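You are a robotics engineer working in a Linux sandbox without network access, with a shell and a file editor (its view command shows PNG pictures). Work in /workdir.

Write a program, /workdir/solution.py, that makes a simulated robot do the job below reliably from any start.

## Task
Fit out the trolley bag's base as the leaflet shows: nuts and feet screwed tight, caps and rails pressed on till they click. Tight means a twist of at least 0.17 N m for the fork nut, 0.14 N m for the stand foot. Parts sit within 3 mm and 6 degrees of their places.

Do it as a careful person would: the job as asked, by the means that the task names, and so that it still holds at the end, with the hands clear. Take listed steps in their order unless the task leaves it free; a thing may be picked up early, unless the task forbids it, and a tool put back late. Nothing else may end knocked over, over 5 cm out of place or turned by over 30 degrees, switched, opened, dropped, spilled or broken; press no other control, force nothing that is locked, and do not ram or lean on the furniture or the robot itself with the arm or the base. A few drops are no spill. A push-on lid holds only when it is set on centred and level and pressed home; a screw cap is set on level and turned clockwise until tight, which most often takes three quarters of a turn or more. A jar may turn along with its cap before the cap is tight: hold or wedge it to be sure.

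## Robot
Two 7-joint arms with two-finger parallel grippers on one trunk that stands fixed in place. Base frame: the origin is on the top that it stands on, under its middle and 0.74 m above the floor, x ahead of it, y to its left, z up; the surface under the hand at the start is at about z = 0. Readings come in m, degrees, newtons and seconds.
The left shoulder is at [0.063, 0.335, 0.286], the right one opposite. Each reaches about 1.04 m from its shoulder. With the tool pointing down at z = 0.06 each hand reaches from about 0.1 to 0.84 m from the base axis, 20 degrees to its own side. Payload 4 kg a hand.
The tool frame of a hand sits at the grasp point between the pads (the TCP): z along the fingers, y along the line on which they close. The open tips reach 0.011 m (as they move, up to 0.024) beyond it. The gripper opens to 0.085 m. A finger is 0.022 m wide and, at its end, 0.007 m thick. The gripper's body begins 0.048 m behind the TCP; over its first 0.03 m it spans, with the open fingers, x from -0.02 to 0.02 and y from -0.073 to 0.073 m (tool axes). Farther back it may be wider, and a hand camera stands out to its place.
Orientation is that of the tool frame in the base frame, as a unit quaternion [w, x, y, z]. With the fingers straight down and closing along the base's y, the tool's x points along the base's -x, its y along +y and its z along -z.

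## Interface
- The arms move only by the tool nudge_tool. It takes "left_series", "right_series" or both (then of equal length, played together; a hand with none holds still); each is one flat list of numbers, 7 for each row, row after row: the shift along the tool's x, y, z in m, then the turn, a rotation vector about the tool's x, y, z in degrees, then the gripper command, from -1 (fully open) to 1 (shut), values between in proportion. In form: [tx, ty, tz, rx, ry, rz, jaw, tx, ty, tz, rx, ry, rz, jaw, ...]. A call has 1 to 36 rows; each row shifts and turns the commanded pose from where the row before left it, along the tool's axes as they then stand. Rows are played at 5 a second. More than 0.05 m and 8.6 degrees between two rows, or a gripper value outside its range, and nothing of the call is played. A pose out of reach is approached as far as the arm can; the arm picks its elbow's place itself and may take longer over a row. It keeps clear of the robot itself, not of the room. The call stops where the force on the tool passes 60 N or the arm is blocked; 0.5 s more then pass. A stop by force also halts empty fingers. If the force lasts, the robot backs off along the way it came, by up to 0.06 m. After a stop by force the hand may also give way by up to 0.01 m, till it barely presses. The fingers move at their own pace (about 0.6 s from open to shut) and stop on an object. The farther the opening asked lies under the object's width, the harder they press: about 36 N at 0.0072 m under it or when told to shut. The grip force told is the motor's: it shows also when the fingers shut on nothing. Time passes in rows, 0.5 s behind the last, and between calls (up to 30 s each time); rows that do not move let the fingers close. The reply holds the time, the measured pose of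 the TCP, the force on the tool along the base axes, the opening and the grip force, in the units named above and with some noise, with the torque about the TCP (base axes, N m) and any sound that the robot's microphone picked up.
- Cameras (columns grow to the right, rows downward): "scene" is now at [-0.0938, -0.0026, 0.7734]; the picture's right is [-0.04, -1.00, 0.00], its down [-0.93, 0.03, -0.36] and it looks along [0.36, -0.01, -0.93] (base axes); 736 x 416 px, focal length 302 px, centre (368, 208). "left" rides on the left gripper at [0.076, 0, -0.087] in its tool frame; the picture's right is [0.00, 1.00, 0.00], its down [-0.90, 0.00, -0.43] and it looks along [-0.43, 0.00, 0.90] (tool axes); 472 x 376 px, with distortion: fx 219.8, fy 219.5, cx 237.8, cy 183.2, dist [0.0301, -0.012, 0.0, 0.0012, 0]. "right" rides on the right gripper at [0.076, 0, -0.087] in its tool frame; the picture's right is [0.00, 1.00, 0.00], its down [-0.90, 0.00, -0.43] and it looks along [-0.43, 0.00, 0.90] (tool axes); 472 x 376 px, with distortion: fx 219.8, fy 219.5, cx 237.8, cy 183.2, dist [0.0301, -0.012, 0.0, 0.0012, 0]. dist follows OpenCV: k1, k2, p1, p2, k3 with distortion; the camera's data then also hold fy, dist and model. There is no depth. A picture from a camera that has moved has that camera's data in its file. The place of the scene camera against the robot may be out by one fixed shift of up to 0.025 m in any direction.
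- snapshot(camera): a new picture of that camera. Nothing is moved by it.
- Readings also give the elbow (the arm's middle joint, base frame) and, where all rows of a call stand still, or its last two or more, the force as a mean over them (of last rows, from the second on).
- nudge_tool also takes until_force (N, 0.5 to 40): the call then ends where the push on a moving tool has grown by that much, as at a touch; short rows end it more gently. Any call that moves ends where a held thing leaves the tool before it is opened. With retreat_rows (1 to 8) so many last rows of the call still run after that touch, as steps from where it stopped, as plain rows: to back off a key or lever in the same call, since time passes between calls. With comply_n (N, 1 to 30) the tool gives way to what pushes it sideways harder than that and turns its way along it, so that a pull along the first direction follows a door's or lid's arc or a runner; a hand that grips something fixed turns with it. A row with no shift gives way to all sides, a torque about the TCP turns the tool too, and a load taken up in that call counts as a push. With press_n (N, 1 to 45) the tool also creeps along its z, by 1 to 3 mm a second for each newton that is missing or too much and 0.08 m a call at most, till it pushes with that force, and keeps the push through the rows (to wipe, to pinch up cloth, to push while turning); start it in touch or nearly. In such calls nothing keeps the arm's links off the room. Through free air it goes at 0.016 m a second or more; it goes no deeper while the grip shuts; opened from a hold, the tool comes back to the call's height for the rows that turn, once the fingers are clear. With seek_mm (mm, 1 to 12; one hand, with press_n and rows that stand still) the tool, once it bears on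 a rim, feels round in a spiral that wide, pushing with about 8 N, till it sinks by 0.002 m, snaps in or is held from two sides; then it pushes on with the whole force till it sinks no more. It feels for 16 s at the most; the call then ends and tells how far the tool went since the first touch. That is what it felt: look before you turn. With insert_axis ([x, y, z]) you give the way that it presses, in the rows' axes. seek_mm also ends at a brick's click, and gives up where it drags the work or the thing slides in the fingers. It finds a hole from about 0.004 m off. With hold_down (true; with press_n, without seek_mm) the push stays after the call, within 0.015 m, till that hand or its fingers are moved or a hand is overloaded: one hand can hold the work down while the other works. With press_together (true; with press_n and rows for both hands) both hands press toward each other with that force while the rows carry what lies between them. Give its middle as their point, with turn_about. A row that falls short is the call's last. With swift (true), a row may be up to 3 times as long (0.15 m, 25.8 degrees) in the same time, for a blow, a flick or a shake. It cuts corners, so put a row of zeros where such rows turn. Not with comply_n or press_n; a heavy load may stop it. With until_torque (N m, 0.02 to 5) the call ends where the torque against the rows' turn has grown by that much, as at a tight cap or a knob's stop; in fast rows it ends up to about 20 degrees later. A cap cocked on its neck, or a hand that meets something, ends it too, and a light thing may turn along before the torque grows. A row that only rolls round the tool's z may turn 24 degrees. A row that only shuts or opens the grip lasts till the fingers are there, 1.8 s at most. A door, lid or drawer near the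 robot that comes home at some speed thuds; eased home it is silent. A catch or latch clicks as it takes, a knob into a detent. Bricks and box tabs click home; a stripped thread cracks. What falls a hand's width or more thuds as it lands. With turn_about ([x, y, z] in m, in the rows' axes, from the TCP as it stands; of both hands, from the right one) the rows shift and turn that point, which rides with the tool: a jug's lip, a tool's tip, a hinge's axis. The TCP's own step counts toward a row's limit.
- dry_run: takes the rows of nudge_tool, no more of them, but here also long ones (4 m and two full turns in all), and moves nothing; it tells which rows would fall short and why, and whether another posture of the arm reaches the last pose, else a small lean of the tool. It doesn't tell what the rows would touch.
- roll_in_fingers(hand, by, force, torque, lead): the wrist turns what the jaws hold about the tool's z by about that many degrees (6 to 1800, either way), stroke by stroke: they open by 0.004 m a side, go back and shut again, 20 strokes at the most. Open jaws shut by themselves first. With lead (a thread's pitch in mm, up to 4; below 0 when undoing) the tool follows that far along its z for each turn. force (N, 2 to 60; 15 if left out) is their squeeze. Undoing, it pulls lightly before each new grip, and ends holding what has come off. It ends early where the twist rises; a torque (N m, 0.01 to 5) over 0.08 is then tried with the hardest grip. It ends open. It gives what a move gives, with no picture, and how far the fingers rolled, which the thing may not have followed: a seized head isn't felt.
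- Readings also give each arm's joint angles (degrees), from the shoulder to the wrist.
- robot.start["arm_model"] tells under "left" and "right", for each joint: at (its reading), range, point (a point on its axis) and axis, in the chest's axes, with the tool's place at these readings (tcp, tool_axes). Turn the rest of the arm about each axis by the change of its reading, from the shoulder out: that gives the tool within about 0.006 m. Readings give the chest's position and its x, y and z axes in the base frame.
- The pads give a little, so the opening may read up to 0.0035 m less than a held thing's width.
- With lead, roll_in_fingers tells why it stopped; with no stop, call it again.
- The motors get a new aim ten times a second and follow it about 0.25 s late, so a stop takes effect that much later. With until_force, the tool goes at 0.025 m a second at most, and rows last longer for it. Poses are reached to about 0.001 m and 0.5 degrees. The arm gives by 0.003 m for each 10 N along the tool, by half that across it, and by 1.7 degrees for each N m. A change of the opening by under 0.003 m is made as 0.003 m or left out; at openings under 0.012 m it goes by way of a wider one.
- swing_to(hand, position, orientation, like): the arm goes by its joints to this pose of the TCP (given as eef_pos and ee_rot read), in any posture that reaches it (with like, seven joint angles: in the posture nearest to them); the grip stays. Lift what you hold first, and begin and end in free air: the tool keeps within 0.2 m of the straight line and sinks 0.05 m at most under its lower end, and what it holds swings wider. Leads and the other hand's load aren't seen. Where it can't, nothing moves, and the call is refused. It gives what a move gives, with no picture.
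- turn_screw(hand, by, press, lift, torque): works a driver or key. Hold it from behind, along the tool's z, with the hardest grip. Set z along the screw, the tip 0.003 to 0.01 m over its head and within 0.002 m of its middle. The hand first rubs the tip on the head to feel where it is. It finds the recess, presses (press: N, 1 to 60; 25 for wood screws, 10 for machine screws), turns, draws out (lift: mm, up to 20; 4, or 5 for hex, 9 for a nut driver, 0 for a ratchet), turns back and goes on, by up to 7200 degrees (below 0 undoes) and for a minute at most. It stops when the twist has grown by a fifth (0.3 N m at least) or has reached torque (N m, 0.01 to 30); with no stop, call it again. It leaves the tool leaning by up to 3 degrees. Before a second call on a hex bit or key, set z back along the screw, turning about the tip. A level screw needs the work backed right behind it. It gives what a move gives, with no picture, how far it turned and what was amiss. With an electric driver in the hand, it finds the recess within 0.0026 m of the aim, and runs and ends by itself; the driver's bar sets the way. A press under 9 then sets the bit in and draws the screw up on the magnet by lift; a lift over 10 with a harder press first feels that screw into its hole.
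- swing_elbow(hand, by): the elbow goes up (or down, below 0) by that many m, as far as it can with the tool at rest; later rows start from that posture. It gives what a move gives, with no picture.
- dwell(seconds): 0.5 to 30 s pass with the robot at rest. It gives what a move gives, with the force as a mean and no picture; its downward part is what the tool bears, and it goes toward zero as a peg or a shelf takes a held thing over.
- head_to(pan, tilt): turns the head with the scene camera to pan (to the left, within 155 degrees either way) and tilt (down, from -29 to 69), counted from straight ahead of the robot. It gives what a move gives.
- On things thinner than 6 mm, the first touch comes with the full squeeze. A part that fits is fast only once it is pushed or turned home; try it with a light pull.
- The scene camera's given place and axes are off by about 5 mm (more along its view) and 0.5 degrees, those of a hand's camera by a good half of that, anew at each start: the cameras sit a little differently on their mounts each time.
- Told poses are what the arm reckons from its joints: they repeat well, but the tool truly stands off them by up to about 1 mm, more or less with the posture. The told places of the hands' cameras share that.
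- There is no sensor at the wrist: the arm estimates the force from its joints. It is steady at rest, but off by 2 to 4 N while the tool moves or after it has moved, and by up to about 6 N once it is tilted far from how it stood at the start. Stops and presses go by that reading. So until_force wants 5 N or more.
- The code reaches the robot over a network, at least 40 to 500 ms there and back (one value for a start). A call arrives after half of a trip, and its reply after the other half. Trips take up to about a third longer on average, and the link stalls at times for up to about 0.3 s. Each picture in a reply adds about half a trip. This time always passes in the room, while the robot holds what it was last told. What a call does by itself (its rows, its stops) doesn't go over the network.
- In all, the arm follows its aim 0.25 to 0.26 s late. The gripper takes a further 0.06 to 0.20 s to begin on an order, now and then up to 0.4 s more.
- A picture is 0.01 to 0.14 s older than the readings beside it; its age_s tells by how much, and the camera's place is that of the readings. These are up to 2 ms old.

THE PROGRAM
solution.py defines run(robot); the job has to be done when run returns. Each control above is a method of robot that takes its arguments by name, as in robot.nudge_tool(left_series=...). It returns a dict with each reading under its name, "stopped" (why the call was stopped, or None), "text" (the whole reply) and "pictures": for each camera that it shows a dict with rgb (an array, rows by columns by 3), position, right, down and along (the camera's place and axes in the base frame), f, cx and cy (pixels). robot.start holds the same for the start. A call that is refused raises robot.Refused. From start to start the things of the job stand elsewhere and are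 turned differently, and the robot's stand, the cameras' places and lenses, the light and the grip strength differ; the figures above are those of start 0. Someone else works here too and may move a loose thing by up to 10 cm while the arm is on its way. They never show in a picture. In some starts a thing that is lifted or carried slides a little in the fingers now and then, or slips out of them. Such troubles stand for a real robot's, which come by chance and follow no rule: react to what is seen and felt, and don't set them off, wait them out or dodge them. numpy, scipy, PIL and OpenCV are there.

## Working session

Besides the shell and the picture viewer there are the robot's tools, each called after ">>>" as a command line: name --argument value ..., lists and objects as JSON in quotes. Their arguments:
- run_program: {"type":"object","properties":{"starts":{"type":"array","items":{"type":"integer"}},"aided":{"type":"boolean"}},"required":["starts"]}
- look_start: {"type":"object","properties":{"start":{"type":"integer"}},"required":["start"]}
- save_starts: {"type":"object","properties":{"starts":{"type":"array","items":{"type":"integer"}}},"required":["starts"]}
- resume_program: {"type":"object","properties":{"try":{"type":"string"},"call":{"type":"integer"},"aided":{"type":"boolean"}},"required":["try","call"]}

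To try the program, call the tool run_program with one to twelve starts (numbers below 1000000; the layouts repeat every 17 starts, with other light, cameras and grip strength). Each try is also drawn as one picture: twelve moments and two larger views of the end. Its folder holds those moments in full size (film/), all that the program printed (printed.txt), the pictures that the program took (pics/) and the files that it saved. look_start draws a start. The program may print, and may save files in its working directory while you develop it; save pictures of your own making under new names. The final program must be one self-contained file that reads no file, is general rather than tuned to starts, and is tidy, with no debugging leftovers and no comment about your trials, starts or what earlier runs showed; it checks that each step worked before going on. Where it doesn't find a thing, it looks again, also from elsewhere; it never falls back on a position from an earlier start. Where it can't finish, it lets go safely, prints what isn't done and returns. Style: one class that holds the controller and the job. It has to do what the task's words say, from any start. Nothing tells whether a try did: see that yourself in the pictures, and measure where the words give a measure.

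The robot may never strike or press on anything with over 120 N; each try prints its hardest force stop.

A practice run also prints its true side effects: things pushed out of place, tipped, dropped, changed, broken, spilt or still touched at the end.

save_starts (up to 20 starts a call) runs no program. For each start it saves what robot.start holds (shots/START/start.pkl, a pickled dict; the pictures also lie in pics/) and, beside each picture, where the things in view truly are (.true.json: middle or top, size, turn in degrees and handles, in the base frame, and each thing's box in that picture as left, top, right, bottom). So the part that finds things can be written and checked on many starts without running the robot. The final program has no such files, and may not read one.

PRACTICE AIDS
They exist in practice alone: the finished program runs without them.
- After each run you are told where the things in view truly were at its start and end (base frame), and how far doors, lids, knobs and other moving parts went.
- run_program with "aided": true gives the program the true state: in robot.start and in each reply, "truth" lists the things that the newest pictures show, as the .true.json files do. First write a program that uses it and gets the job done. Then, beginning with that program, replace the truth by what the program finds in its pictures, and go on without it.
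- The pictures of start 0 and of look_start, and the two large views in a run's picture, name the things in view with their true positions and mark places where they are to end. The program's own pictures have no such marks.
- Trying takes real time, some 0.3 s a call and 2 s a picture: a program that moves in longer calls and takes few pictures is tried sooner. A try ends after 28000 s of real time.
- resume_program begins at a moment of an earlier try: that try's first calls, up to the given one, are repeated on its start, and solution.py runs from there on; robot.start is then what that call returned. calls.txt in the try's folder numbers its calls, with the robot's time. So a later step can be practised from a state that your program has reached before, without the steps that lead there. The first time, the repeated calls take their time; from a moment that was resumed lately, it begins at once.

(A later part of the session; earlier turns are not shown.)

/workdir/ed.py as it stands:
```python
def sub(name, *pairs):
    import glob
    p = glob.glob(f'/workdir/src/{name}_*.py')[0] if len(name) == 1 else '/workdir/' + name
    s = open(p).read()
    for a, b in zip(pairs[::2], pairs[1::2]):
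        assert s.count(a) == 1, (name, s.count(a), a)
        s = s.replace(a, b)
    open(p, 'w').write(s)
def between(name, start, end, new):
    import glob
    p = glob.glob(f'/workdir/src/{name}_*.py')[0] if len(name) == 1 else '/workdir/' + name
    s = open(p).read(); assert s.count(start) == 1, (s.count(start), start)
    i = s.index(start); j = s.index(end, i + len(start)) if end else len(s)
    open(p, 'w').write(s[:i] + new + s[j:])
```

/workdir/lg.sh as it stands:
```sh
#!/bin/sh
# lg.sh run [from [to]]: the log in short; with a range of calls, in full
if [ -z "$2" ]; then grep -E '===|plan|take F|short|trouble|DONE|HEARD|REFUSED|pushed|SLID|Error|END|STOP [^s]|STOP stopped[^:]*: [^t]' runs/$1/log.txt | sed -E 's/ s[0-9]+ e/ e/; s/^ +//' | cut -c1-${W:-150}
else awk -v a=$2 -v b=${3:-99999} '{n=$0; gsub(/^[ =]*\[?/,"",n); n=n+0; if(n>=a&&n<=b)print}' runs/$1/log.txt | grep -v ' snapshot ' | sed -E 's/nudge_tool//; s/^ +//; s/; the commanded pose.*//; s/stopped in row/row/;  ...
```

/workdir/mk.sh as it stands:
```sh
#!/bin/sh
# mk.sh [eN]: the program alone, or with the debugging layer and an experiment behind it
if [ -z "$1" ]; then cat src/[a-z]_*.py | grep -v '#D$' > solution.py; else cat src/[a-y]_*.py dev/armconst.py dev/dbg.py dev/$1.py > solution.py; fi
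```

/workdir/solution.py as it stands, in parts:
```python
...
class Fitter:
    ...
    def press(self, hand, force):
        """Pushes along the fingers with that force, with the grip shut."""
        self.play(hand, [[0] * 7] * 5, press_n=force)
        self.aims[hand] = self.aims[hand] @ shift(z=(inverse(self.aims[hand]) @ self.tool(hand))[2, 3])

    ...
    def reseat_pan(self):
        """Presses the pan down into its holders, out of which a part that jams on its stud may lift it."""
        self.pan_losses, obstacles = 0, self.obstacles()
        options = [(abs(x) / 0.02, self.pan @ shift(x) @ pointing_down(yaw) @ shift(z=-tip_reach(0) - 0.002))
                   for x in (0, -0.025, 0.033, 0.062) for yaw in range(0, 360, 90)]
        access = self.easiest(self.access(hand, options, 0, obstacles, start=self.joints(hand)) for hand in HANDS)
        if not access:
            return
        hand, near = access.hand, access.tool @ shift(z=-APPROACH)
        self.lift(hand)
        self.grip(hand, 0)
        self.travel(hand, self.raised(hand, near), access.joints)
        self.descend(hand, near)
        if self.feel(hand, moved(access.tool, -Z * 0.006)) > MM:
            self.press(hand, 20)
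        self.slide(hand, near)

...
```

```bash
cd /workdir; python3 bad.py 031 | cut -c1-250; W=150 ./lg.sh 031_start127 391 470 | cut -c1-150
```

```text
031_start127
   stand foot L: [391]r T:the pan isn't where it [401]T:the pan isn't where it [408]r T:the pan isn't where it [427]r T:the pan isn't where it [436]r s6 c1
   stand foot R: [471]noplan T:no stand foot can be t [471]r25 stage notake [485]noplan [502]l35 stage [528]r40 stage slid [557]r s5 c0
=== [391] t1058 cpu2 stand foot L try 3
[392] plan right stand foot[325 122  68]z1.00 s421 e0.84 g2.8 cost2.6 lean0 w31 open47 rest None
393 t1061   r[ 269.7 -580.2  329.5] l0 y150 w50.4 F[3 0 2]
394 t1065 swing_to  r[ 479.  -275.1  266. ] l1 y-106 w50.4 F[1 0 1] dq54 off0
395 t1068 swing_to  r[275.3 125.2 176.6] l0 y-4 w50.4 F[ 2 -1  0] dq53 off2
396 t1069   r[276.3 124.7 146.5] l0 y-4 w50.4 F[1 0 0]
398 t1071   r[275.7 125.3 176.8] l0 y-4 w50.4 F[1 0 0]
399 t1074 swing_to  r[ 479.3 -276.2  266.5] l0 y-107 w50.4 F[1 2 1] dq56 off1
400 t1077 swing_to  r[ 269.5 -580.5  329.7] l0 y150 w50.4 F[2 0 0] dq51 off7
[401] trouble the pan isn't where it was
=== [401] t1077 cpu4 stand foot L try 4
403 t1082 swing_to  l[163.7 510.  181.2] l0 y90 w84.8 F[ 1  0 -1] dq50 off3
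[404]   - skid rail[438 416  17]z1.00 s428 e0.87 g3.4
[404]   - skid rail[394 488  17]z1.00 s428 e0.94 g3.4
[404]   - stand foot[154 396  16]z-0.05 s222 e0.79 g3.0
[404]   + skid rail[440 415  17]z1.00 s1000 e0.86 g2.0 true-est [ 0.1 -0.1  1.1] yaw-90.0 tilt0
[404]   + skid rail[395 488  17]z1.00 s1268 e0.82 g1.8 true-est [ 0.3 -0.8  1.1] yaw133.0 tilt0
[404]   + stand foot[139 374  16]z-0.04 s1825 e0.56 g1.3 true-est [-7.3 -1.4 -0.2] yaw-90.0 tilt93
[404]   + handle cap[231 512   8]z0.00 s399 e0.88 g1.3 true-est [ 0.3  0.4 -0.3] yaw175.0 tilt90
[404]   + stand foot[133 374  16]z-0.05 s382 e0.70 g1.3 true-est [-1.4 -1.1  0.2] yaw-90.0 tilt93
405 t1090 swing_to  l[274.4 122.2 179.8] l0 y-90 w84.8 F[ 0 -1 -1] dq100 off1
407 t1095 swing_to  l[270.2 580.1 330.3] l0 y30 w84.8 F[ 2 -1 -2] dq91 off2
[408] trouble the pan isn't where it was
=== [408] t1095 cpu7 stand foot L try 5
409 t1097   l[270.4 580.  329.9] l0 y30 w0.0 F[ 2 -1 -2]
410 t1102 swing_to  l[269.2 121.5 179.2] l0 y-90 w0.0 F[0 0 0] dq91 off2
411 t1103   l[269.5 121.7 149. ] l0 y-90 w0.0 F[-1  0  2]
412 t1104   l[269.8 121.4 149.4] l0 y-90 w0.0 F[0 0 2]
413 t1106  {'until_force': 6} l[269.4 121.9 118.2] l0 y-90 w0.0 F[0 0 0]
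414 t1109  {'until_force': 6} l[268.8 121.7  70.2] l0 y-90 w0.0 F[0 2 0] STOP row 12: touch
415 t1111  {'press_n': 20} l[268.8 120.9  69.4] l0 y-90 w0.0 F[-5  2 20]
416 t1112   l[269.5 121.6 111.5] l0 y-90 w0.0 F[ 1  1 -1]
[416] plan right stand foot[325 122  68]z1.00 s417 e0.83 g2.8 cost2.6 lean0 w31 open47 rest None
417 t1113   r[ 270.1 -580.   329.6] l0 y150 w50.4 F[2 0 0]
418 t1114   l[269.5 121.9 179.5] l0 y-90 w0.0 F[-1  1 -3]
419 t1119 swing_to  l[269.4 580.2 329.9] l0 y30 w0.0 F[ 0  0 -2] dq86 off7
420 t1122 swing_to  r[ 492.6 -313.5  267.9] l1 y-122 w50.4 F[-1  0  1] dq49 off0
421 t1125 swing_to  r[367.  94. 176.] l0 y-35 w50.4 F[1 0 2] dq48 off1
422 t1126   r[366.1  92.7 146.3] l0 y-35 w50.4 F[1 1 0]
424 t1128   r[366.6  93.1 176.7] l0 y-35 w50.4 F[2 2 1]
425 t1131 swing_to  r[ 492.4 -313.8  268.7] l0 y-123 w50.4 F[3 2 2] dq51 off1
426 t1134 swing_to  r[ 269.5 -580.   329.7] l0 y150 w50.4 F[2 0 0] dq45 off8
[427] trouble the pan isn't where it was
=== [427] t1134 cpu8 stand foot L try 6
[427] plan right stand foot[325 122  68]z1.00 s417 e0.83 g2.8 cost2.6 lean0 w31 open47 rest None
428 t1136   r[ 269.3 -579.9  329.7] l0 y150 w50.4 F[2 0 1]
429 t1139 swing_to  r[ 479.5 -311.3  264.6] l1 y-137 w50.4 F[0 0 1] dq48 off0
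430 t1142 swing_to  r[346.8  76.7 175.8] l0 y-65 w50.4 F[2 0 1] dq48 off2
431 t1143   r[347.3  76.7 146.4] l0 y-65 w50.4 F[1 2 0]
433 t1145   r[346.9  76.5 176.4] l0 y-65 w50.4 F[ 2  0 -1]
434 t1148 swing_to  r[ 478.9 -312.7  266. ] l0 y-138 w50.4 F[2 0 1] dq52 off0
435 t1151 swing_to  r[ 269.5 -579.9  330.1] l0 y150 w50.4 F[2 1 2] dq47 off5
[436] trouble the pan isn't where it was
=== [436] t1151 cpu8 stand foot L try 7
437 t1152   l[269.7 579.9 329.8] l0 y30 w0.0 F[ 0  0 -2]
438 t1157 swing_to  l[269.6 121.6 178.6] l0 y-90 w0.0 F[-1  1 -1] dq86 off3
439 t1158   l[268.9 121.5 149.1] l0 y-90 w0.0 F[-1  1  0]
440 t1159   l[269.  121.6 149.4] l0 y-90 w0.0 F[-1  1  0]
441 t1162  {'until_force': 6} l[269.3 121.4 117.8] l0 y-90 w0.0 F[0 1 0]
442 t1165  {'until_force': 6} l[269.5 121.8  70.3] l0 y-90 w0.0 F[1 1 3] STOP row 12: touch
443 t1166  {'press_n': 20} l[269.4 120.8  60.6] l0 y-90 w0.0 F[-2  3 15]
444 t1168   l[269.6 121.4 114.2] l0 y-90 w0.0 F[ 0  0 -1]
[444] plan right stand foot[325 122  68]z1.00 s417 e0.83 g2.8 cost2.7 lean0 w31 open47 rest None
445 t1169   r[ 269.7 -580.2  329.8] l0 y150 w50.4 F[2 1 2]
446 t1170   l[269.1 121.4 178.9] l0 y-90 w0.0 F[ 0  2 -1]
447 t1175 swing_to  l[269.3 580.2 330.3] l0 y30 w0.0 F[ 0  2 -1] dq87 off7
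448 t1178 swing_to  r[ 470.7 -304.3  263. ] l0 y-152 w50.4 F[1 0 0] dq50 off1
449 t1181 swing_to  r[321.2  72.3 176.5] l0 y-95 w50.4 F[1 0 0] dq52 off0
450 t1182   r[321.6  72.1 146.3] l0 y-95 w50.4 F[2 0 1]
[451]   + handle cap[277 237  45]z0.00 s93 e0.36 g1.2 true-est [-46.1 274.8 -37.2] yaw175.0 tilt90
[451]   + skid rail[135 348   8]z-1.00 s86 e0.54 g1.8 true-est [260.4 138.7   9.5] yaw133.0 tilt0
[451]   + handle cap[441 -39  17]z0.10 s249 e0.82 g1.1 true-est [-209.7  551.1   -8.9] yaw175.0 tilt90
[451]   + handle cap[ 320 -154   17]z-0.00 s126 e0.75 g1.4 true-est [-89.4 665.5  -9. ] yaw175.0 tilt90
452 t1188  {'until_force': 6} r[325.9 121.1 142.8] l0 y-95 w50.4 F[1 0 0]
[453]   - stand foot[323 120  69]z1.00 s2629 e0.77 g2.8
[453]   - handle cap[277 237  45]z0.00 s93 e0.36 g1.2
[453]   + stand foot[323 121  69]z1.00 s5306 e0.74 g0.8 true-est [-0.8 -0.6 -0.7] yaw132.0 tilt0
[453]   + handle cap[286 235  44]z1.00 s142 e0.53 g1.1 true-est [-54.5 276.5 -35.9] yaw175.0 tilt90
[453] again right stand foot[323 121  69]z1.00 s5306 e0.74 g0.8 cost2.3 lean1 w31 open47 rest None
454 t1193   r[322.8 120.  144.2] l0 y-103 w47.6 F[ 1 -2 -1]
455 t1196  {'until_force': 6} r[322.9 119.7  88.4] l1 y-103 w47.6 F[1 2 1]
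456 t1197   r[322.9 120.3  89.8] l1 y-103 w31.6 F[2 0 3]
457 t1199   r[322.4 119.5 176.5] l1 y-103 w31.6 F[ 2 -1  1] H[-0.1  0.5  1. ]t0
[457] take True
458 t1200   r[323.  120.4 206.7] l0 y-103 w31.6 F[ 3 -1  0] H[-0.7  0.6  1.2]t0
459 t1201 swing_to  r[227.8 179.6 205.7] l0 y-90 w31.6 F[2 2 0] dq10 off2 H[-0.7  0.6  1.2]t0
460 t1202   r[228.4 179.3 176.6] l0 y-90 w31.6 F[2 1 1] H[-0.4  0.3  1.1]t1
[461]   held share [0.71 0.69 0.42 0.37] 222.7203
[461]   held [-0.   0.  -0.2] [-0.02 -1.1  -0.  ] true-est [-1.  -0.3 -1.3] yaw145.0 tilt1
[461]   pan share 0.8778 406.0829
[461]   pan [290.1 120.2  37.4] [-0.   -0.01  0.06]
462 t1204   r[222.7 228.3 175.9] l1 y-90 w31.6 F[ 1 -1  0] H[-0.7  0.2  1.6]t2
463 t1208  {'until_force': 6} r[223.  227.9 105.6] l1 y-90 w31.6 F[1 0 1] H[-1.  -0.1  1.3]t2
[464]   held share [0.71 0.7  0.39 0.34] 222.7308
[464]   held [-0.  -0.2 -0.3] [-0.16 -0.13 -0.  ] true-est [-1.1 -0.1 -1.6] yaw145.0 tilt2
[464]   pan share 0.8985 708.7870
[464]   pan [290.  120.5  37.5] [-0.06 -0.01  0.06]
[464] aim [222.86 228.13  88.32]
465 t1210   r[223.1 228.3 102.8] l1 y-90 w31.6 F[2 1 2] H[-1.2  0.6  1.8]t2
466 t1212  {'until_force': 6} r[223.1 228.2  93.9] l1 y-90 w31.6 F[1 2 3] H[-1.2  0.5  1.9]t0 STOP row 6: touch
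[466] short 0.0056
467 t1275 roll_in_fingers {'by': 1080, 'force': 15, 'torque': 0.2, 'lead': 1.0} r[222.3 227.4  94.7] l0 y160 w46.8 F[2 0 1] // fingers rolled: 830.0
468 t1341 roll_in_fingers {'by': 1080, 'force': 15, 'torque': 0.2, 'lead': 1.0} r[222.3 227.2  94.2] l1 y-27 w45.6 F[2 1 2] STOP the twist at the wris
469 t1342   r[222.3 227.2  94.2] l1 y-27 w45.6 F[2 1 1]
470 t1343   r[221.  226.3 148.8] l1 y-27 w45.6 F[0 0 0]
```

```bash
cd /workdir && python3 - <<'EOF'
from ed import *
sub('j','''            self.press(hand, 20)''','''            self.press(hand, 30)''')
EOF
./mk.sh; cp solution.py final_032.py; awk 'length>120' solution.py; rm -rf src_032; cp -r src src_032; ./mk.sh full; python3 -c "import ast;ast.parse(open('solution.py').read())"
```

```text
(no output)
```

>>> run_program --starts '[136,137,138,139,140,141,142,143,144,147,149,203]' --aided true

```text
start 136: the program ran to its end; ended at 1812 s after 683 calls; force stops 0; side effects: none; picture: runs/032_start136/film.png
truly, at the start (base frame, m): grab handle middle [0.442, -0.302, 0.026], turned 163.0 degrees; wheel fork middle [0.461, 0.282, 0.033], turned 100.0 degrees; trolley wheel middle [0.455, 0.085, 0.037], turned -29.0 degrees; axle pin middle [0.32, 0.208, 0.027], turned -180.0 degrees; wheel fork middle [0.341, -0.495, 0.024], turned -87.0 degrees; trolley wheel middle [0.455, -0.245, 0.037], turned -29.0 degrees; axle pin middle [0.32, -0.368, 0.027], turned 0.0 degrees; fork nut middle [0.061, 0.093, 0.008], turned 124.0 degrees; axle cap middle [0.267, 0.23, 0.026], turned 180.0 degrees; skid rail middle [0.392, 0.21, 0.018], turned 79.0 degrees; stand foot middle [0.06, 0.215, 0.031], turned -76.0 degrees; handle cap middle [0.187, 0.1, 0.016], turned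 127.0 degrees; axle cap middle [0.267, -0.39, 0.026], turned 0.0 degrees; skid rail middle [0.349, 0.31, 0.016], turned -23.0 degrees; stand foot middle [0.235, -0.288, 0.04], turned -95.0 degrees; handle cap middle [0.227, -0.356, 0.016], turned -14.0 degrees
truly, at the end (base frame, m): grab handle middle [0.224, -0.081, 0.054], turned -90.0 degrees; wheel fork middle [0.328, -0.189, 0.061], turned -90.0 degrees; trolley wheel middle [0.351, 0.027, 0.072], turned 0.0 degrees; axle pin middle [0.351, 0.029, 0.072], turned -180.0 degrees; wheel fork middle [0.328, 0.027, 0.061], turned -90.0 degrees; trolley wheel middle [0.351, -0.19, 0.072], turned 0.0 degrees; axle pin middle [0.351, -0.191, 0.072], turned 0.0 degrees; fork nut middle [0.295, -0.189, 0.051], turned 91.0 degrees; axle cap middle [0.351, -0.001, 0.072], turned 180.0 degrees; skid rail middle [0.323, -0.039, 0.046], turned 90.0 degrees; stand foot middle [0.223, -0.189, 0.068], turned -128.0 degrees; handle cap middle [0.224, -0.033, 0.05], turned 90.0 degrees; fork nut middle [0.296, 0.027, 0.051], turned -27.0 degrees; axle cap middle [0.351, -0.161, 0.072], turned -180.0 degrees; skid rail middle [0.322, -0.123, 0.046], turned -90.0 degrees; stand foot middle [0.224, 0.027, 0.068], turned -138.0 degrees
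+++++++++++++++++ 1812

start 137: the program ran to its end; ended at 1594 s after 592 calls; force stops 0; side effects: none; picture: runs/032_start137/film.png
truly, at the start (base frame, m): grab handle middle [0.385, -0.428, 0.026], turned -84.0 degrees; wheel fork middle [0.437, 0.155, 0.033], turned -90.0 degrees; trolley wheel middle [0.455, 0.085, 0.037], turned 8.0 degrees; axle pin middle [0.32, 0.208, 0.027], turned -180.0 degrees; wheel fork middle [0.471, -0.446, 0.033], turned 89.0 degrees; trolley wheel middle [0.455, -0.245, 0.037], turned 7.0 degrees; axle pin middle [0.32, -0.368, 0.027], turned 0.0 degrees; fork nut middle [0.127, 0.207, 0.008], turned 142.0 degrees; axle cap middle [0.267, 0.23, 0.026], turned 180.0 degrees; skid rail middle [0.374, 0.308, 0.016], turned 123.0 degrees; stand foot middle [0.241, 0.093, 0.04], turned 6.0 degrees; handle cap middle [0.279, 0.147, 0.016], turned 79.0 degrees; fork nut middle [0.224, -0.417, 0.017], turned -34.0 degrees; axle cap middle [0.267, -0.39, 0.026], turned 0.0 degrees; skid rail middle [0.361, 0.194, 0.018], turned 175.0 degrees; stand foot middle [0.071, -0.208, 0.031], turned -136.0 degrees
truly, at the end (base frame, m): grab handle middle [0.225, -0.081, 0.054], turned -90.0 degrees; wheel fork middle [0.33, 0.027, 0.061], turned -90.0 degrees; trolley wheel middle [0.352, -0.189, 0.072], turned 0.0 degrees; axle pin middle [0.353, 0.028, 0.072], turned 180.0 degrees; wheel fork middle [0.329, -0.189, 0.061], turned -90.0 degrees; trolley wheel middle [0.353, 0.026, 0.072], turned 180.0 degrees; axle pin middle [0.352, -0.191, 0.072], turned -1.0 degrees; fork nut middle [0.297, 0.027, 0.051], turned 105.0 degrees; axle cap middle [0.353, -0.001, 0.072], turned 180.0 degrees; skid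 rail middle [0.324, -0.123, 0.046], turned 90.0 degrees; stand foot middle [0.225, 0.027, 0.068], turned -8.0 degrees; handle cap middle [0.225, -0.033, 0.05], turned 32.0 degrees; fork nut middle [0.296, -0.189, 0.051], turned -52.0 degrees; axle cap middle [0.352, -0.162, 0.072], turned 179.0 degrees; skid rail middle [0.324, -0.039, 0.046], turned 90.0 degrees; stand foot middle [0.224, -0.189, 0.068], turned -127.0 degrees
+++++++++++++++++ 1594

start 138: the program ran to its end; ended at 1758 s after 667 calls; force stops 0; side effects: none; picture: runs/032_start138/film.png
truly, at the start (base frame, m): grab handle middle [0.368, -0.464, 0.026], turned 99.0 degrees; wheel fork middle [0.437, 0.155, 0.033], turned -90.0 degrees; trolley wheel middle [0.455, 0.085, 0.037], turned 18.0 degrees; axle pin middle [0.32, 0.208, 0.027], turned -180.0 degrees; wheel fork middle [0.467, -0.35, 0.033], turned 93.0 degrees; trolley wheel middle [0.455, -0.245, 0.037], turned 18.0 degrees; axle pin middle [0.32, -0.368, 0.027], turned 0.0 degrees; fork nut middle [0.057, 0.094, 0.008], turned -14.0 degrees; axle cap middle [0.267, 0.23, 0.026], turned 180.0 degrees; skid rail middle [0.395, 0.289, 0.018], turned -98.0 degrees; stand foot middle [0.295, 0.364, 0.016], turned 171.0 degrees; handle cap middle [0.119, 0.184, 0.007], turned 82.0 degrees; fork nut middle [0.217, -0.417, 0.017], turned 113.0 degrees; axle cap middle [0.267, -0.39, 0.026], turned 0.0 degrees; skid rail middle [0.398, 0.227, 0.018], turned 97.0 degrees; stand foot middle [0.233, -0.321, 0.04], turned 66.0 degrees
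truly, at the end (base frame, m): grab handle middle [0.224, -0.08, 0.054], turned -90.0 degrees; wheel fork middle [0.329, -0.188, 0.061], turned -90.0 degrees; trolley wheel middle [0.352, 0.029, 0.072], turned -179.0 degrees; axle pin middle [0.352, 0.029, 0.072], turned -180.0 degrees; wheel fork middle [0.329, 0.028, 0.061], turned -89.0 degrees; trolley wheel middle [0.352, -0.188, 0.072], turned -180.0 degrees; fork nut middle [0.296, -0.188, 0.051], turned -36.0 degrees; axle cap middle [0.352, 0.0, 0.072], turned -180.0 degrees; skid rail middle [0.323, -0.122, 0.046], turned -90.0 degrees; stand foot middle [0.224, -0.188, 0.068], turned 114.0 degrees; handle cap middle [0.224, -0.032, 0.05], turned 33.0 degrees; fork nut middle [0.296, 0.028, 0.051], turned 132.0 degrees; axle cap middle [0.352, -0.16, 0.072], turned -180.0 degrees; skid rail middle [0.323, -0.038, 0.046], turned 90.0 degrees; stand foot middle [0.224, 0.028, 0.068], turned -1.0 degrees; handle cap middle [0.224, -0.128, 0.05], turned -19.0 degrees
+++++++++++++++++ 1758

start 139: the program ran to its end; ended at 1736 s after 626 calls; force stops 0; side effects: none; picture: runs/032_start139/film.png
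truly, at the start (base frame, m): grab handle middle [0.367, -0.009, 0.026], turned -94.0 degrees; wheel fork middle [0.463, 0.484, 0.033], turned -24.0 degrees; trolley wheel middle [0.455, 0.385, 0.037], turned -17.0 degrees; axle pin middle [0.32, 0.508, 0.027], turned -180.0 degrees; wheel fork middle [0.345, -0.241, 0.024], turned 100.0 degrees; trolley wheel middle [0.455, 0.055, 0.037], turned -17.0 degrees; axle pin middle [0.32, -0.067, 0.027], turned 0.0 degrees; fork nut middle [0.244, 0.469, 0.017], turned -54.0 degrees; axle cap middle [0.267, 0.53, 0.026], turned 180.0 degrees; skid rail middle [0.415, 0.599, 0.018], turned 144.0 degrees; fork nut middle [0.131, -0.143, 0.008], turned 21.0 degrees; axle cap middle [0.267, -0.09, 0.026], turned 0.0 degrees; skid rail middle [0.521, 0.606, 0.009], turned -162.0 degrees; stand foot middle [0.184, 0.037, 0.04], turned 47.0 degrees; handle cap middle [0.192, -0.049, 0.016], turned -36.0 degrees; trolley pan middle [0.29, 0.22, 0.034], turned -90.0 degrees
truly, at the end (base frame, m): grab handle middle [0.225, 0.221, 0.054], turned -90.0 degrees; wheel fork middle [0.33, 0.328, 0.061], turned -90.0 degrees; trolley wheel middle [0.353, 0.328, 0.072], turned 0.0 degrees; axle pin middle [0.352, 0.111, 0.072], turned 0.0 degrees; wheel fork middle [0.329, 0.113, 0.061], turned -90.0 degrees; trolley wheel middle [0.352, 0.113, 0.072], turned 180.0 degrees; fork nut middle [0.296, 0.113, 0.051], turned -145.0 degrees; axle cap middle [0.352, 0.14, 0.072], turned 0.0 degrees; skid rail middle [0.324, 0.263, 0.046], turned 90.0 degrees; stand foot middle [0.224, 0.113, 0.068], turned -85.0 degrees; handle cap middle [0.224, 0.173, 0.05], turned 85.0 degrees; fork nut middle [0.297, 0.329, 0.051], turned 150.0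 degrees; axle cap middle [0.353, 0.301, 0.072], turned -180.0 degrees; skid rail middle [0.323, 0.179, 0.046], turned -90.0 degrees; stand foot middle [0.225, 0.329, 0.068], turned 18.0 degrees; handle cap middle [0.225, 0.269, 0.05], turned -48.0 degrees
+++++++++++++++++ 1736

start 140: the program ran to its end; ended at 2037 s after 750 calls; force stops 0; side effects: none; picture: runs/032_start140/film.png
truly, at the start (base frame, m): grab handle middle [0.324, -0.228, 0.023], turned 19.0 degrees; wheel fork middle [0.357, 0.437, 0.033], turned 83.0 degrees; trolley wheel middle [0.405, 0.335, 0.037], turned -48.0 degrees; axle pin middle [0.27, 0.458, 0.027], turned -180.0 degrees; wheel fork middle [0.436, -0.134, 0.033], turned 0.0 degrees; trolley wheel middle [0.405, 0.005, 0.037], turned -48.0 degrees; axle pin middle [0.27, -0.118, 0.027], turned 0.0 degrees; fork nut middle [0.013, 0.405, 0.008], turned 176.0 degrees; skid rail middle [0.444, 0.536, 0.018], turned 176.0 degrees; fork nut middle [0.006, -0.12, 0.008], turned -143.0 degrees; axle cap middle [0.217, -0.14, 0.026], turned 0.0 degrees; skid rail middle [0.385, 0.547, 0.018], turned -16.0 degrees; stand foot middle [0.208, -0.089, 0.04], turned 95.0 degrees; handle cap middle [0.055, -0.139, 0.007], turned -97.0 degrees; trolley leaflet middle [0.57, 0.133, 0.133], turned -90.0 degrees; trolley pan middle [0.24, 0.17, 0.034], turned -90.0 degrees
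truly, at the end (base frame, m): grab handle middle [0.174, 0.17, 0.054], turned 90.0 degrees; wheel fork middle [0.279, 0.062, 0.061], turned -90.0 degrees; trolley wheel middle [0.302, 0.063, 0.072], turned 180.0 degrees; axle pin middle [0.302, 0.061, 0.072], turned 0.0 degrees; wheel fork middle [0.279, 0.278, 0.061], turned -89.0 degrees; trolley wheel middle [0.301, 0.277, 0.072], turned -179.0 degrees; fork nut middle [0.245, 0.062, 0.051], turned -73.0 degrees; axle cap middle [0.302, 0.09, 0.072], turned -179.0 degrees; skid rail middle [0.273, 0.128, 0.046], turned 90.0 degrees; stand foot middle [0.173, 0.062, 0.068], turned 129.0 degrees; handle cap middle [0.174, 0.218, 0.05], turned -176.0 degrees; fork nut middle [0.246, 0.278, 0.051], turned -23.0 degrees; axle cap middle [0.302, 0.25, 0.072], turned -179.0 degrees; skid rail middle [0.273, 0.212, 0.046], turned 90.0 degrees; stand foot middle [0.174, 0.278, 0.068], turned 40.0 degrees; handle cap middle [0.174, 0.122, 0.05], turned -42.0 degrees
+++++++++++++++++ 2036

start 141: the program ran to its end; ended at 1452 s after 708 calls; force stops 0; side effects: none; picture: runs/032_start141/film.png
truly, at the start (base frame, m): grab handle middle [0.287, -0.386, 0.023], turned -41.0 degrees; wheel fork middle [0.492, 0.301, 0.033], turned -23.0 degrees; trolley wheel middle [0.455, 0.185, 0.037], turned -86.0 degrees; axle pin middle [0.32, 0.308, 0.027], turned -180.0 degrees; wheel fork middle [0.469, -0.306, 0.033], turned -28.0 degrees; trolley wheel middle [0.455, -0.145, 0.037], turned -86.0 degrees; axle pin middle [0.32, -0.268, 0.027], turned 0.0 degrees; axle cap middle [0.267, 0.33, 0.026], turned 180.0 degrees; skid rail middle [0.512, 0.389, 0.016], turned 108.0 degrees;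 stand foot middle [0.137, 0.233, 0.031], turned 18.0 degrees; handle cap middle [0.292, 0.203, 0.016], turned 89.0 degrees; fork nut middle [0.102, -0.25, 0.008], turned -90.0 degrees; axle cap middle [0.267, -0.29, 0.026], turned 0.0 degrees; skid rail middle [0.375, 0.35, 0.018], turned -158.0 degrees; stand foot middle [0.123, -0.106, 0.031], turned -24.0 degrees; handle cap middle [0.183, -0.327, 0.016], turned -161.0 degrees
truly, at the end (base frame, m): grab handle middle [0.287, -0.386, 0.023], turned -41.0 degrees; wheel fork middle [0.329, -0.087, 0.061], turned -90.0 degrees; trolley wheel middle [0.455, 0.185, 0.037], turned -180.0 degrees; axle pin middle [0.32, 0.308, 0.027], turned 180.0 degrees; wheel fork middle [0.328, 0.129, 0.061], turned -90.0 degrees; trolley wheel middle [0.455, -0.145, 0.037], turned -10.0 degrees; axle pin middle [0.32, -0.267, 0.027], turned 0.0 degrees; fork nut middle [0.269, 0.021, 0.049], turned 1.0 degrees; axle cap middle [0.267, 0.33, 0.026], turned 180.0 degrees; skid rail middle [0.512, 0.388, 0.016], turned 90.0 degrees; stand foot middle [0.137, 0.233, 0.031], turned 18.0 degrees; handle cap middle [0.292, 0.203, 0.016], turned 89.0 degrees; fork nut middle [0.295, 0.129, 0.051], turned -102.0 degrees; axle cap middle [0.267, -0.29, 0.026], turned 0.0 degrees; skid rail middle [0.375, 0.35, 0.018], turned -158.0 degrees; stand foot middle [0.123, -0.106, 0.031], turned -24.0 degrees
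+++-------------- 1452

start 142: the program ran to its end; ended at 2070 s after 688 calls; force stops 0; side effects: none; picture: runs/032_start142/film.png
truly, at the start (base frame, m): grab handle middle [0.437, -0.332, 0.026], turned 171.0 degrees; wheel fork middle [0.438, 0.261, 0.033], turned -74.0 degrees; trolley wheel middle [0.455, 0.185, 0.037], turned -126.0 degrees; axle pin middle [0.32, 0.308, 0.027], turned -180.0 degrees; wheel fork middle [0.45, -0.228, 0.033], turned -141.0 degrees; trolley wheel middle [0.455, -0.145, 0.037], turned -126.0 degrees; axle pin middle [0.321, -0.267, 0.027], turned 0.0 degrees; fork nut middle [0.283, 0.391, 0.017], turned -105.0 degrees; axle cap middle [0.267, 0.33, 0.026], turned 180.0 degrees; skid rail middle [0.481, 0.381, 0.018], turned -52.0 degrees; stand foot middle [0.075, 0.185, 0.031], turned -85.0 degrees; handle cap middle [0.204, 0.292, 0.016], turned 2.0 degrees; fork nut middle [0.16, -0.289, 0.012], turned 87.0 degrees; axle cap middle [0.267, -0.29, 0.026], turned 0.0 degrees; skid rail middle [0.44, 0.315, 0.018], turned -90.0 degrees; stand foot middle [0.124, -0.1, 0.031], turned -172.0 degrees
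truly, at the end (base frame, m): grab handle middle [0.225, 0.02, 0.054], turned -90.0 degrees; wheel fork middle [0.329, -0.087, 0.061], turned -90.0 degrees; trolley wheel middle [0.352, -0.087, 0.072], turned 180.0 degrees; axle pin middle [0.353, 0.13, 0.072], turned 180.0 degrees; wheel fork middle [0.33, 0.129, 0.061], turned -90.0 degrees; trolley wheel middle [0.353, 0.128, 0.072], turned 0.0 degrees; axle pin middle [0.352, -0.089, 0.072], turned 0.0 degrees; fork nut middle [0.297, 0.128, 0.051], turned -130.0 degrees; axle cap middle [0.352, -0.059, 0.072], turned -180.0 degrees; skid rail middle [0.324, 0.062, 0.046], turned -90.0 degrees; stand foot middle [0.224, -0.087, 0.068], turned -69.0 degrees; handle cap middle [0.225, 0.069, 0.05], turned 34.0 degrees; fork nut middle [0.296, -0.088, 0.051], turned 165.0 degrees; axle cap middle [0.353, 0.101, 0.072], turned -180.0 degrees; skid rail middle [0.324, -0.022, 0.046], turned -90.0 degrees; stand foot middle [0.225, 0.129, 0.068], turned -161.0 degrees
+++++++++++++++++ 2070

start 143: the program ran to its end; ended at 1804 s after 693 calls; force stops 0; side effects: none; picture: runs/032_start143/film.png
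truly, at the start (base frame, m): grab handle middle [0.432, -0.244, 0.026], turned -19.0 degrees; wheel fork middle [0.437, 0.255, 0.033], turned -90.0 degrees; trolley wheel middle [0.455, 0.185, 0.037], turned -38.0 degrees; axle pin middle [0.32, 0.308, 0.027], turned -180.0 degrees; wheel fork middle [0.315, -0.437, 0.024], turned 72.0 degrees; trolley wheel middle [0.455, -0.145, 0.037], turned -38.0 degrees; axle pin middle [0.321, -0.267, 0.027], turned 0.0 degrees; fork nut middle [0.225, 0.357, 0.017], turned -96.0 degrees; axle cap middle [0.267, 0.33, 0.026], turned 180.0 degrees; skid rail middle [0.393, 0.397, 0.018], turned 5.0 degrees; stand foot middle [0.051, 0.198, 0.031], turned 36.0 degrees; handle cap middle [0.185, 0.316, 0.016], turned -166.0 degrees; fork nut middle [0.186, -0.431, 0.008], turned 24.0 degrees; axle cap middle [0.267, -0.29, 0.026], turned 0.0 degrees; skid rail middle [0.309, 0.403, 0.017], turned 162.0 degrees; stand foot middle [0.114, -0.125, 0.031], turned 143.0 degrees
truly, at the end (base frame, m): grab handle middle [0.224, 0.02, 0.054], turned -89.0 degrees; wheel fork middle [0.329, -0.088, 0.061], turned -90.0 degrees; trolley wheel middle [0.351, 0.129, 0.072], turned -180.0 degrees; wheel fork middle [0.328, 0.128, 0.061], turned -90.0 degrees; trolley wheel middle [0.352, -0.087, 0.072], turned 0.0 degrees; axle pin middle [0.351, 0.13, 0.072], turned -180.0 degrees; fork nut middle [0.296, 0.128, 0.051], turned -136.0 degrees; axle cap middle [0.351, 0.1, 0.072], turned 0.0 degrees; skid rail middle [0.323, 0.062, 0.046], turned -90.0 degrees; stand foot middle [0.224, -0.088, 0.068], turned 33.0 degrees; handle cap middle [0.224, 0.068, 0.05], turned 161.0 degrees; fork nut middle [0.296, -0.088, 0.051], turned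 66.0 degrees; axle cap middle [0.352, -0.06, 0.072], turned 0.0 degrees; skid rail middle [0.323, -0.022, 0.046], turned 90.0 degrees; stand foot middle [0.224, 0.128, 0.068], turned 147.0 degrees; handle cap middle [0.224, -0.028, 0.05], turned -36.0 degrees
+++++++++++++++++ 1804

start 144: the program ran to its end; ended at 2035 s after 656 calls; force stops 0; side effects: none; picture: runs/032_start144/film.png
truly, at the start (base frame, m): grab handle middle [0.377, -0.271, 0.025], turned 97.0 degrees; wheel fork middle [0.437, 0.355, 0.033], turned -90.0 degrees; trolley wheel middle [0.455, 0.285, 0.037], turned -61.0 degrees; axle pin middle [0.32, 0.408, 0.027], turned -180.0 degrees; wheel fork middle [0.458, -0.118, 0.033], turned -90.0 degrees; trolley wheel middle [0.455, -0.045, 0.037], turned -62.0 degrees; axle pin middle [0.32, -0.168, 0.027], turned 0.0 degrees; fork nut middle [0.151, 0.299, 0.008], turned 98.0 degrees; axle cap middle [0.267, 0.43, 0.026], turned 180.0 degrees; skid rail middle [0.395, 0.487, 0.018], turned 133.0 degrees; stand foot middle [0.132, 0.373, 0.016], turned -90.0 degrees; fork nut middle [0.134, -0.212, 0.008], turned 150.0 degrees; axle cap middle [0.267, -0.19, 0.026], turned 0.0 degrees; skid rail middle [0.44, 0.415, 0.018], turned -90.0 degrees; stand foot middle [0.252, -0.075, 0.04], turned 130.0 degrees; handle cap middle [0.033, -0.209, 0.007], turned 109.0 degrees
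truly, at the end (base frame, m): grab handle middle [0.224, 0.121, 0.054], turned -90.0 degrees; wheel fork middle [0.329, 0.012, 0.061], turned -90.0 degrees; trolley wheel middle [0.352, 0.012, 0.072], turned 180.0 degrees; wheel fork middle [0.329, 0.228, 0.061], turned -90.0 degrees; trolley wheel middle [0.352, 0.227, 0.072], turned 0.0 degrees; axle pin middle [0.352, 0.01, 0.072], turned 0.0 degrees; fork nut middle [0.296, 0.012, 0.051], turned 81.0 degrees; axle cap middle [0.352, 0.04, 0.072], turned 180.0 degrees; skid rail middle [0.323, 0.078, 0.046], turned 90.0 degrees; stand foot middle [0.224, 0.012, 0.068], turned 9.0 degrees; handle cap middle [0.224, 0.072, 0.05], turned -164.0 degrees; fork nut middle [0.296, 0.228, 0.051], turned 173.0 degrees; axle cap middle [0.352, 0.2, 0.072], turned -180.0 degrees; skid rail middle [0.323, 0.162, 0.046], turned -90.0 degrees; stand foot middle [0.224, 0.228, 0.068], turned 146.0 degrees; handle cap middle [0.224, 0.168, 0.05], turned 155.0 degrees
+++++++++++++++++ 2035

start 147: the program ran to its end; ended at 1806 s after 634 calls; force stops 0; side effects: none; picture: runs/032_start147/film.png
truly, at the start (base frame, m): grab handle middle [0.437, -0.24, 0.026], turned -146.0 degrees; wheel fork middle [0.33, 0.469, 0.03], turned 165.0 degrees; trolley wheel middle [0.405, 0.235, 0.037], turned -93.0 degrees; axle pin middle [0.27, 0.358, 0.027], turned -180.0 degrees; wheel fork middle [0.317, -0.321, 0.031], turned -75.0 degrees; trolley wheel middle [0.405, -0.095, 0.037], turned -93.0 degrees; axle pin middle [0.271, -0.217, 0.027], turned 0.0 degrees; axle cap middle [0.217, 0.38, 0.026], turned 180.0 degrees; skid rail middle [0.435, 0.448, 0.018], turned -122.0 degrees; stand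 foot middle [-0.001, 0.425, 0.031], turned -12.0 degrees; handle cap middle [0.222, 0.234, 0.016], turned -133.0 degrees; fork nut middle [0.162, -0.384, 0.008], turned 26.0 degrees; axle cap middle [0.217, -0.24, 0.026], turned 0.0 degrees; skid rail middle [0.454, 0.369, 0.018], turned 109.0 degrees; stand foot middle [0.02, -0.127, 0.031], turned -178.0 degrees; handle cap middle [0.177, -0.283, 0.016], turned 25.0 degrees
truly, at the end (base frame, m): grab handle middle [0.175, 0.07, 0.054], turned -90.0 degrees; wheel fork middle [0.279, -0.038, 0.061], turned -90.0 degrees; trolley wheel middle [0.302, -0.037, 0.072], turned -180.0 degrees; axle pin middle [0.302, -0.04, 0.072], turned 180.0 degrees; wheel fork middle [0.279, 0.178, 0.061], turned -90.0 degrees; trolley wheel middle [0.302, 0.178, 0.072], turned -180.0 degrees; fork nut middle [0.247, 0.178, 0.051], turned 79.0 degrees; axle cap middle [0.302, -0.011, 0.072], turned 180.0 degrees; skid rail middle [0.274, 0.112, 0.046], turned 90.0 degrees; stand foot middle [0.175, -0.038, 0.068], turned -121.0 degrees; handle cap middle [0.175, 0.118, 0.05], turned -151.0 degrees; fork nut middle [0.247, -0.038, 0.051], turned 116.0 degrees; axle cap middle [0.302, 0.15, 0.072], turned 180.0 degrees; skid rail middle [0.274, 0.028, 0.046], turned 90.0 degrees; stand foot middle [0.175, 0.178, 0.068], turned -112.0 degrees; handle cap middle [0.175, 0.022, 0.05], turned 47.0 degrees
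+++++++++++++++++ 1806

start 149: the program ran to its end; ended at 1890 s after 732 calls; force stops 0; side effects: none; picture: runs/032_start149/film.png
truly, at the start (base frame, m): grab handle middle [0.412, -0.335, 0.026], turned 23.0 degrees; wheel fork middle [0.404, 0.165, 0.033], turned -98.0 degrees; trolley wheel middle [0.455, 0.085, 0.037], turned 5.0 degrees; axle pin middle [0.32, 0.208, 0.027], turned -180.0 degrees; wheel fork middle [0.407, -0.482, 0.03], turned -44.0 degrees; trolley wheel middle [0.455, -0.245, 0.037], turned 5.0 degrees; axle pin middle [0.321, -0.367, 0.027], turned 0.0 degrees; fork nut middle [0.238, 0.152, 0.017], turned 88.0 degrees; axle cap middle [0.267, 0.23, 0.026], turned 180.0 degrees; skid rail middle [0.342, 0.325, 0.009], turned -82.0 degrees; stand foot middle [0.084, 0.082, 0.031], turned 105.0 degrees; handle cap middle [0.217, 0.285, 0.016], turned -10.0 degrees; fork nut middle [0.225, -0.407, 0.017], turned 26.0 degrees; axle cap middle [0.267, -0.39, 0.026], turned 0.0 degrees; skid rail middle [0.44, 0.215, 0.018], turned -90.0 degrees; stand foot middle [0.271, -0.287, 0.04], turned 153.0 degrees
truly, at the end (base frame, m): grab handle middle [0.224, -0.08, 0.054], turned 90.0 degrees; wheel fork middle [0.328, 0.028, 0.061], turned -90.0 degrees; trolley wheel middle [0.351, 0.027, 0.072], turned 1.0 degrees; wheel fork middle [0.329, -0.189, 0.061], turned -90.0 degrees; trolley wheel middle [0.352, -0.188, 0.072], turned -180.0 degrees; axle pin middle [0.352, -0.19, 0.072], turned 0.0 degrees; fork nut middle [0.296, 0.028, 0.051], turned 74.0 degrees; axle cap middle [0.351, 0.0, 0.072], turned -179.0 degrees; skid rail middle [0.323, -0.122, 0.046], turned -90.0 degrees; stand foot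 middle [0.224, -0.188, 0.068], turned 119.0 degrees; handle cap middle [0.224, -0.032, 0.05], turned -20.0 degrees; fork nut middle [0.296, -0.188, 0.051], turned 77.0 degrees; axle cap middle [0.352, -0.161, 0.072], turned -180.0 degrees; skid rail middle [0.323, -0.038, 0.046], turned -90.0 degrees; stand foot middle [0.224, 0.028, 0.068], turned -124.0 degrees; handle cap middle [0.224, -0.128, 0.05], turned 76.0 degrees
+++++++++++++++++ 1890

start 203: the program ran to its end; ended at 1895 s after 671 calls; force stops 0; side effects: none; picture: runs/032_start203/film.png
truly, at the start (base frame, m): grab handle middle [0.391, -0.334, 0.024], turned -97.0 degrees; wheel fork middle [0.451, 0.343, 0.033], turned 176.0 degrees; trolley wheel middle [0.405, 0.235, 0.037], turned -24.0 degrees; axle pin middle [0.27, 0.358, 0.027], turned -180.0 degrees; wheel fork middle [0.33, -0.169, 0.033], turned -14.0 degrees; trolley wheel middle [0.405, -0.095, 0.037], turned -24.0 degrees; axle pin middle [0.271, -0.217, 0.027], turned 0.0 degrees; axle cap middle [0.217, 0.38, 0.026], turned 180.0 degrees; skid rail middle [0.39, 0.415, 0.018], turned -90.0 degrees; stand foot middle [0.2, 0.327, 0.04], turned 93.0 degrees; handle cap middle [0.114, 0.246, 0.008], turned 79.0 degrees; fork nut middle [0.108, -0.264, 0.012], turned 89.0 degrees; axle cap middle [0.217, -0.24, 0.026], turned 0.0 degrees; skid rail middle [0.308, 0.344, 0.018], turned -177.0 degrees; stand foot middle [0.14, -0.123, 0.04], turned -169.0 degrees; handle cap middle [0.063, -0.256, 0.007], turned -52.0 degrees
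truly, at the end (base frame, m): grab handle middle [0.174, 0.072, 0.054], turned -90.0 degrees; wheel fork middle [0.279, -0.036, 0.061], turned -90.0 degrees; trolley wheel middle [0.301, -0.037, 0.072], turned 179.0 degrees; wheel fork middle [0.279, 0.18, 0.061], turned -90.0 degrees; trolley wheel middle [0.302, 0.179, 0.072], turned 180.0 degrees; axle pin middle [0.302, 0.181, 0.072], turned 180.0 degrees; fork nut middle [0.246, 0.18, 0.051], turned 134.0 degrees; axle cap middle [0.302, -0.009, 0.072], turned 180.0 degrees; skid rail middle [0.273, 0.113, 0.046], turned -90.0 degrees; stand foot middle [0.174, 0.18, 0.068], turned 141.0 degrees; handle cap middle [0.174, 0.024, 0.05], turned 140.0 degrees; fork nut middle [0.246, -0.036, 0.051], turned 63.0 degrees; axle cap middle [0.302, 0.152, 0.072], turned 180.0 degrees; skid rail middle [0.273, 0.029, 0.046], turned 90.0 degrees; stand foot middle [0.174, -0.036, 0.068], turned -135.0 degrees; handle cap middle [0.174, 0.12, 0.05], turned -6.0 degrees
+++++++++++++++++ 1895
```

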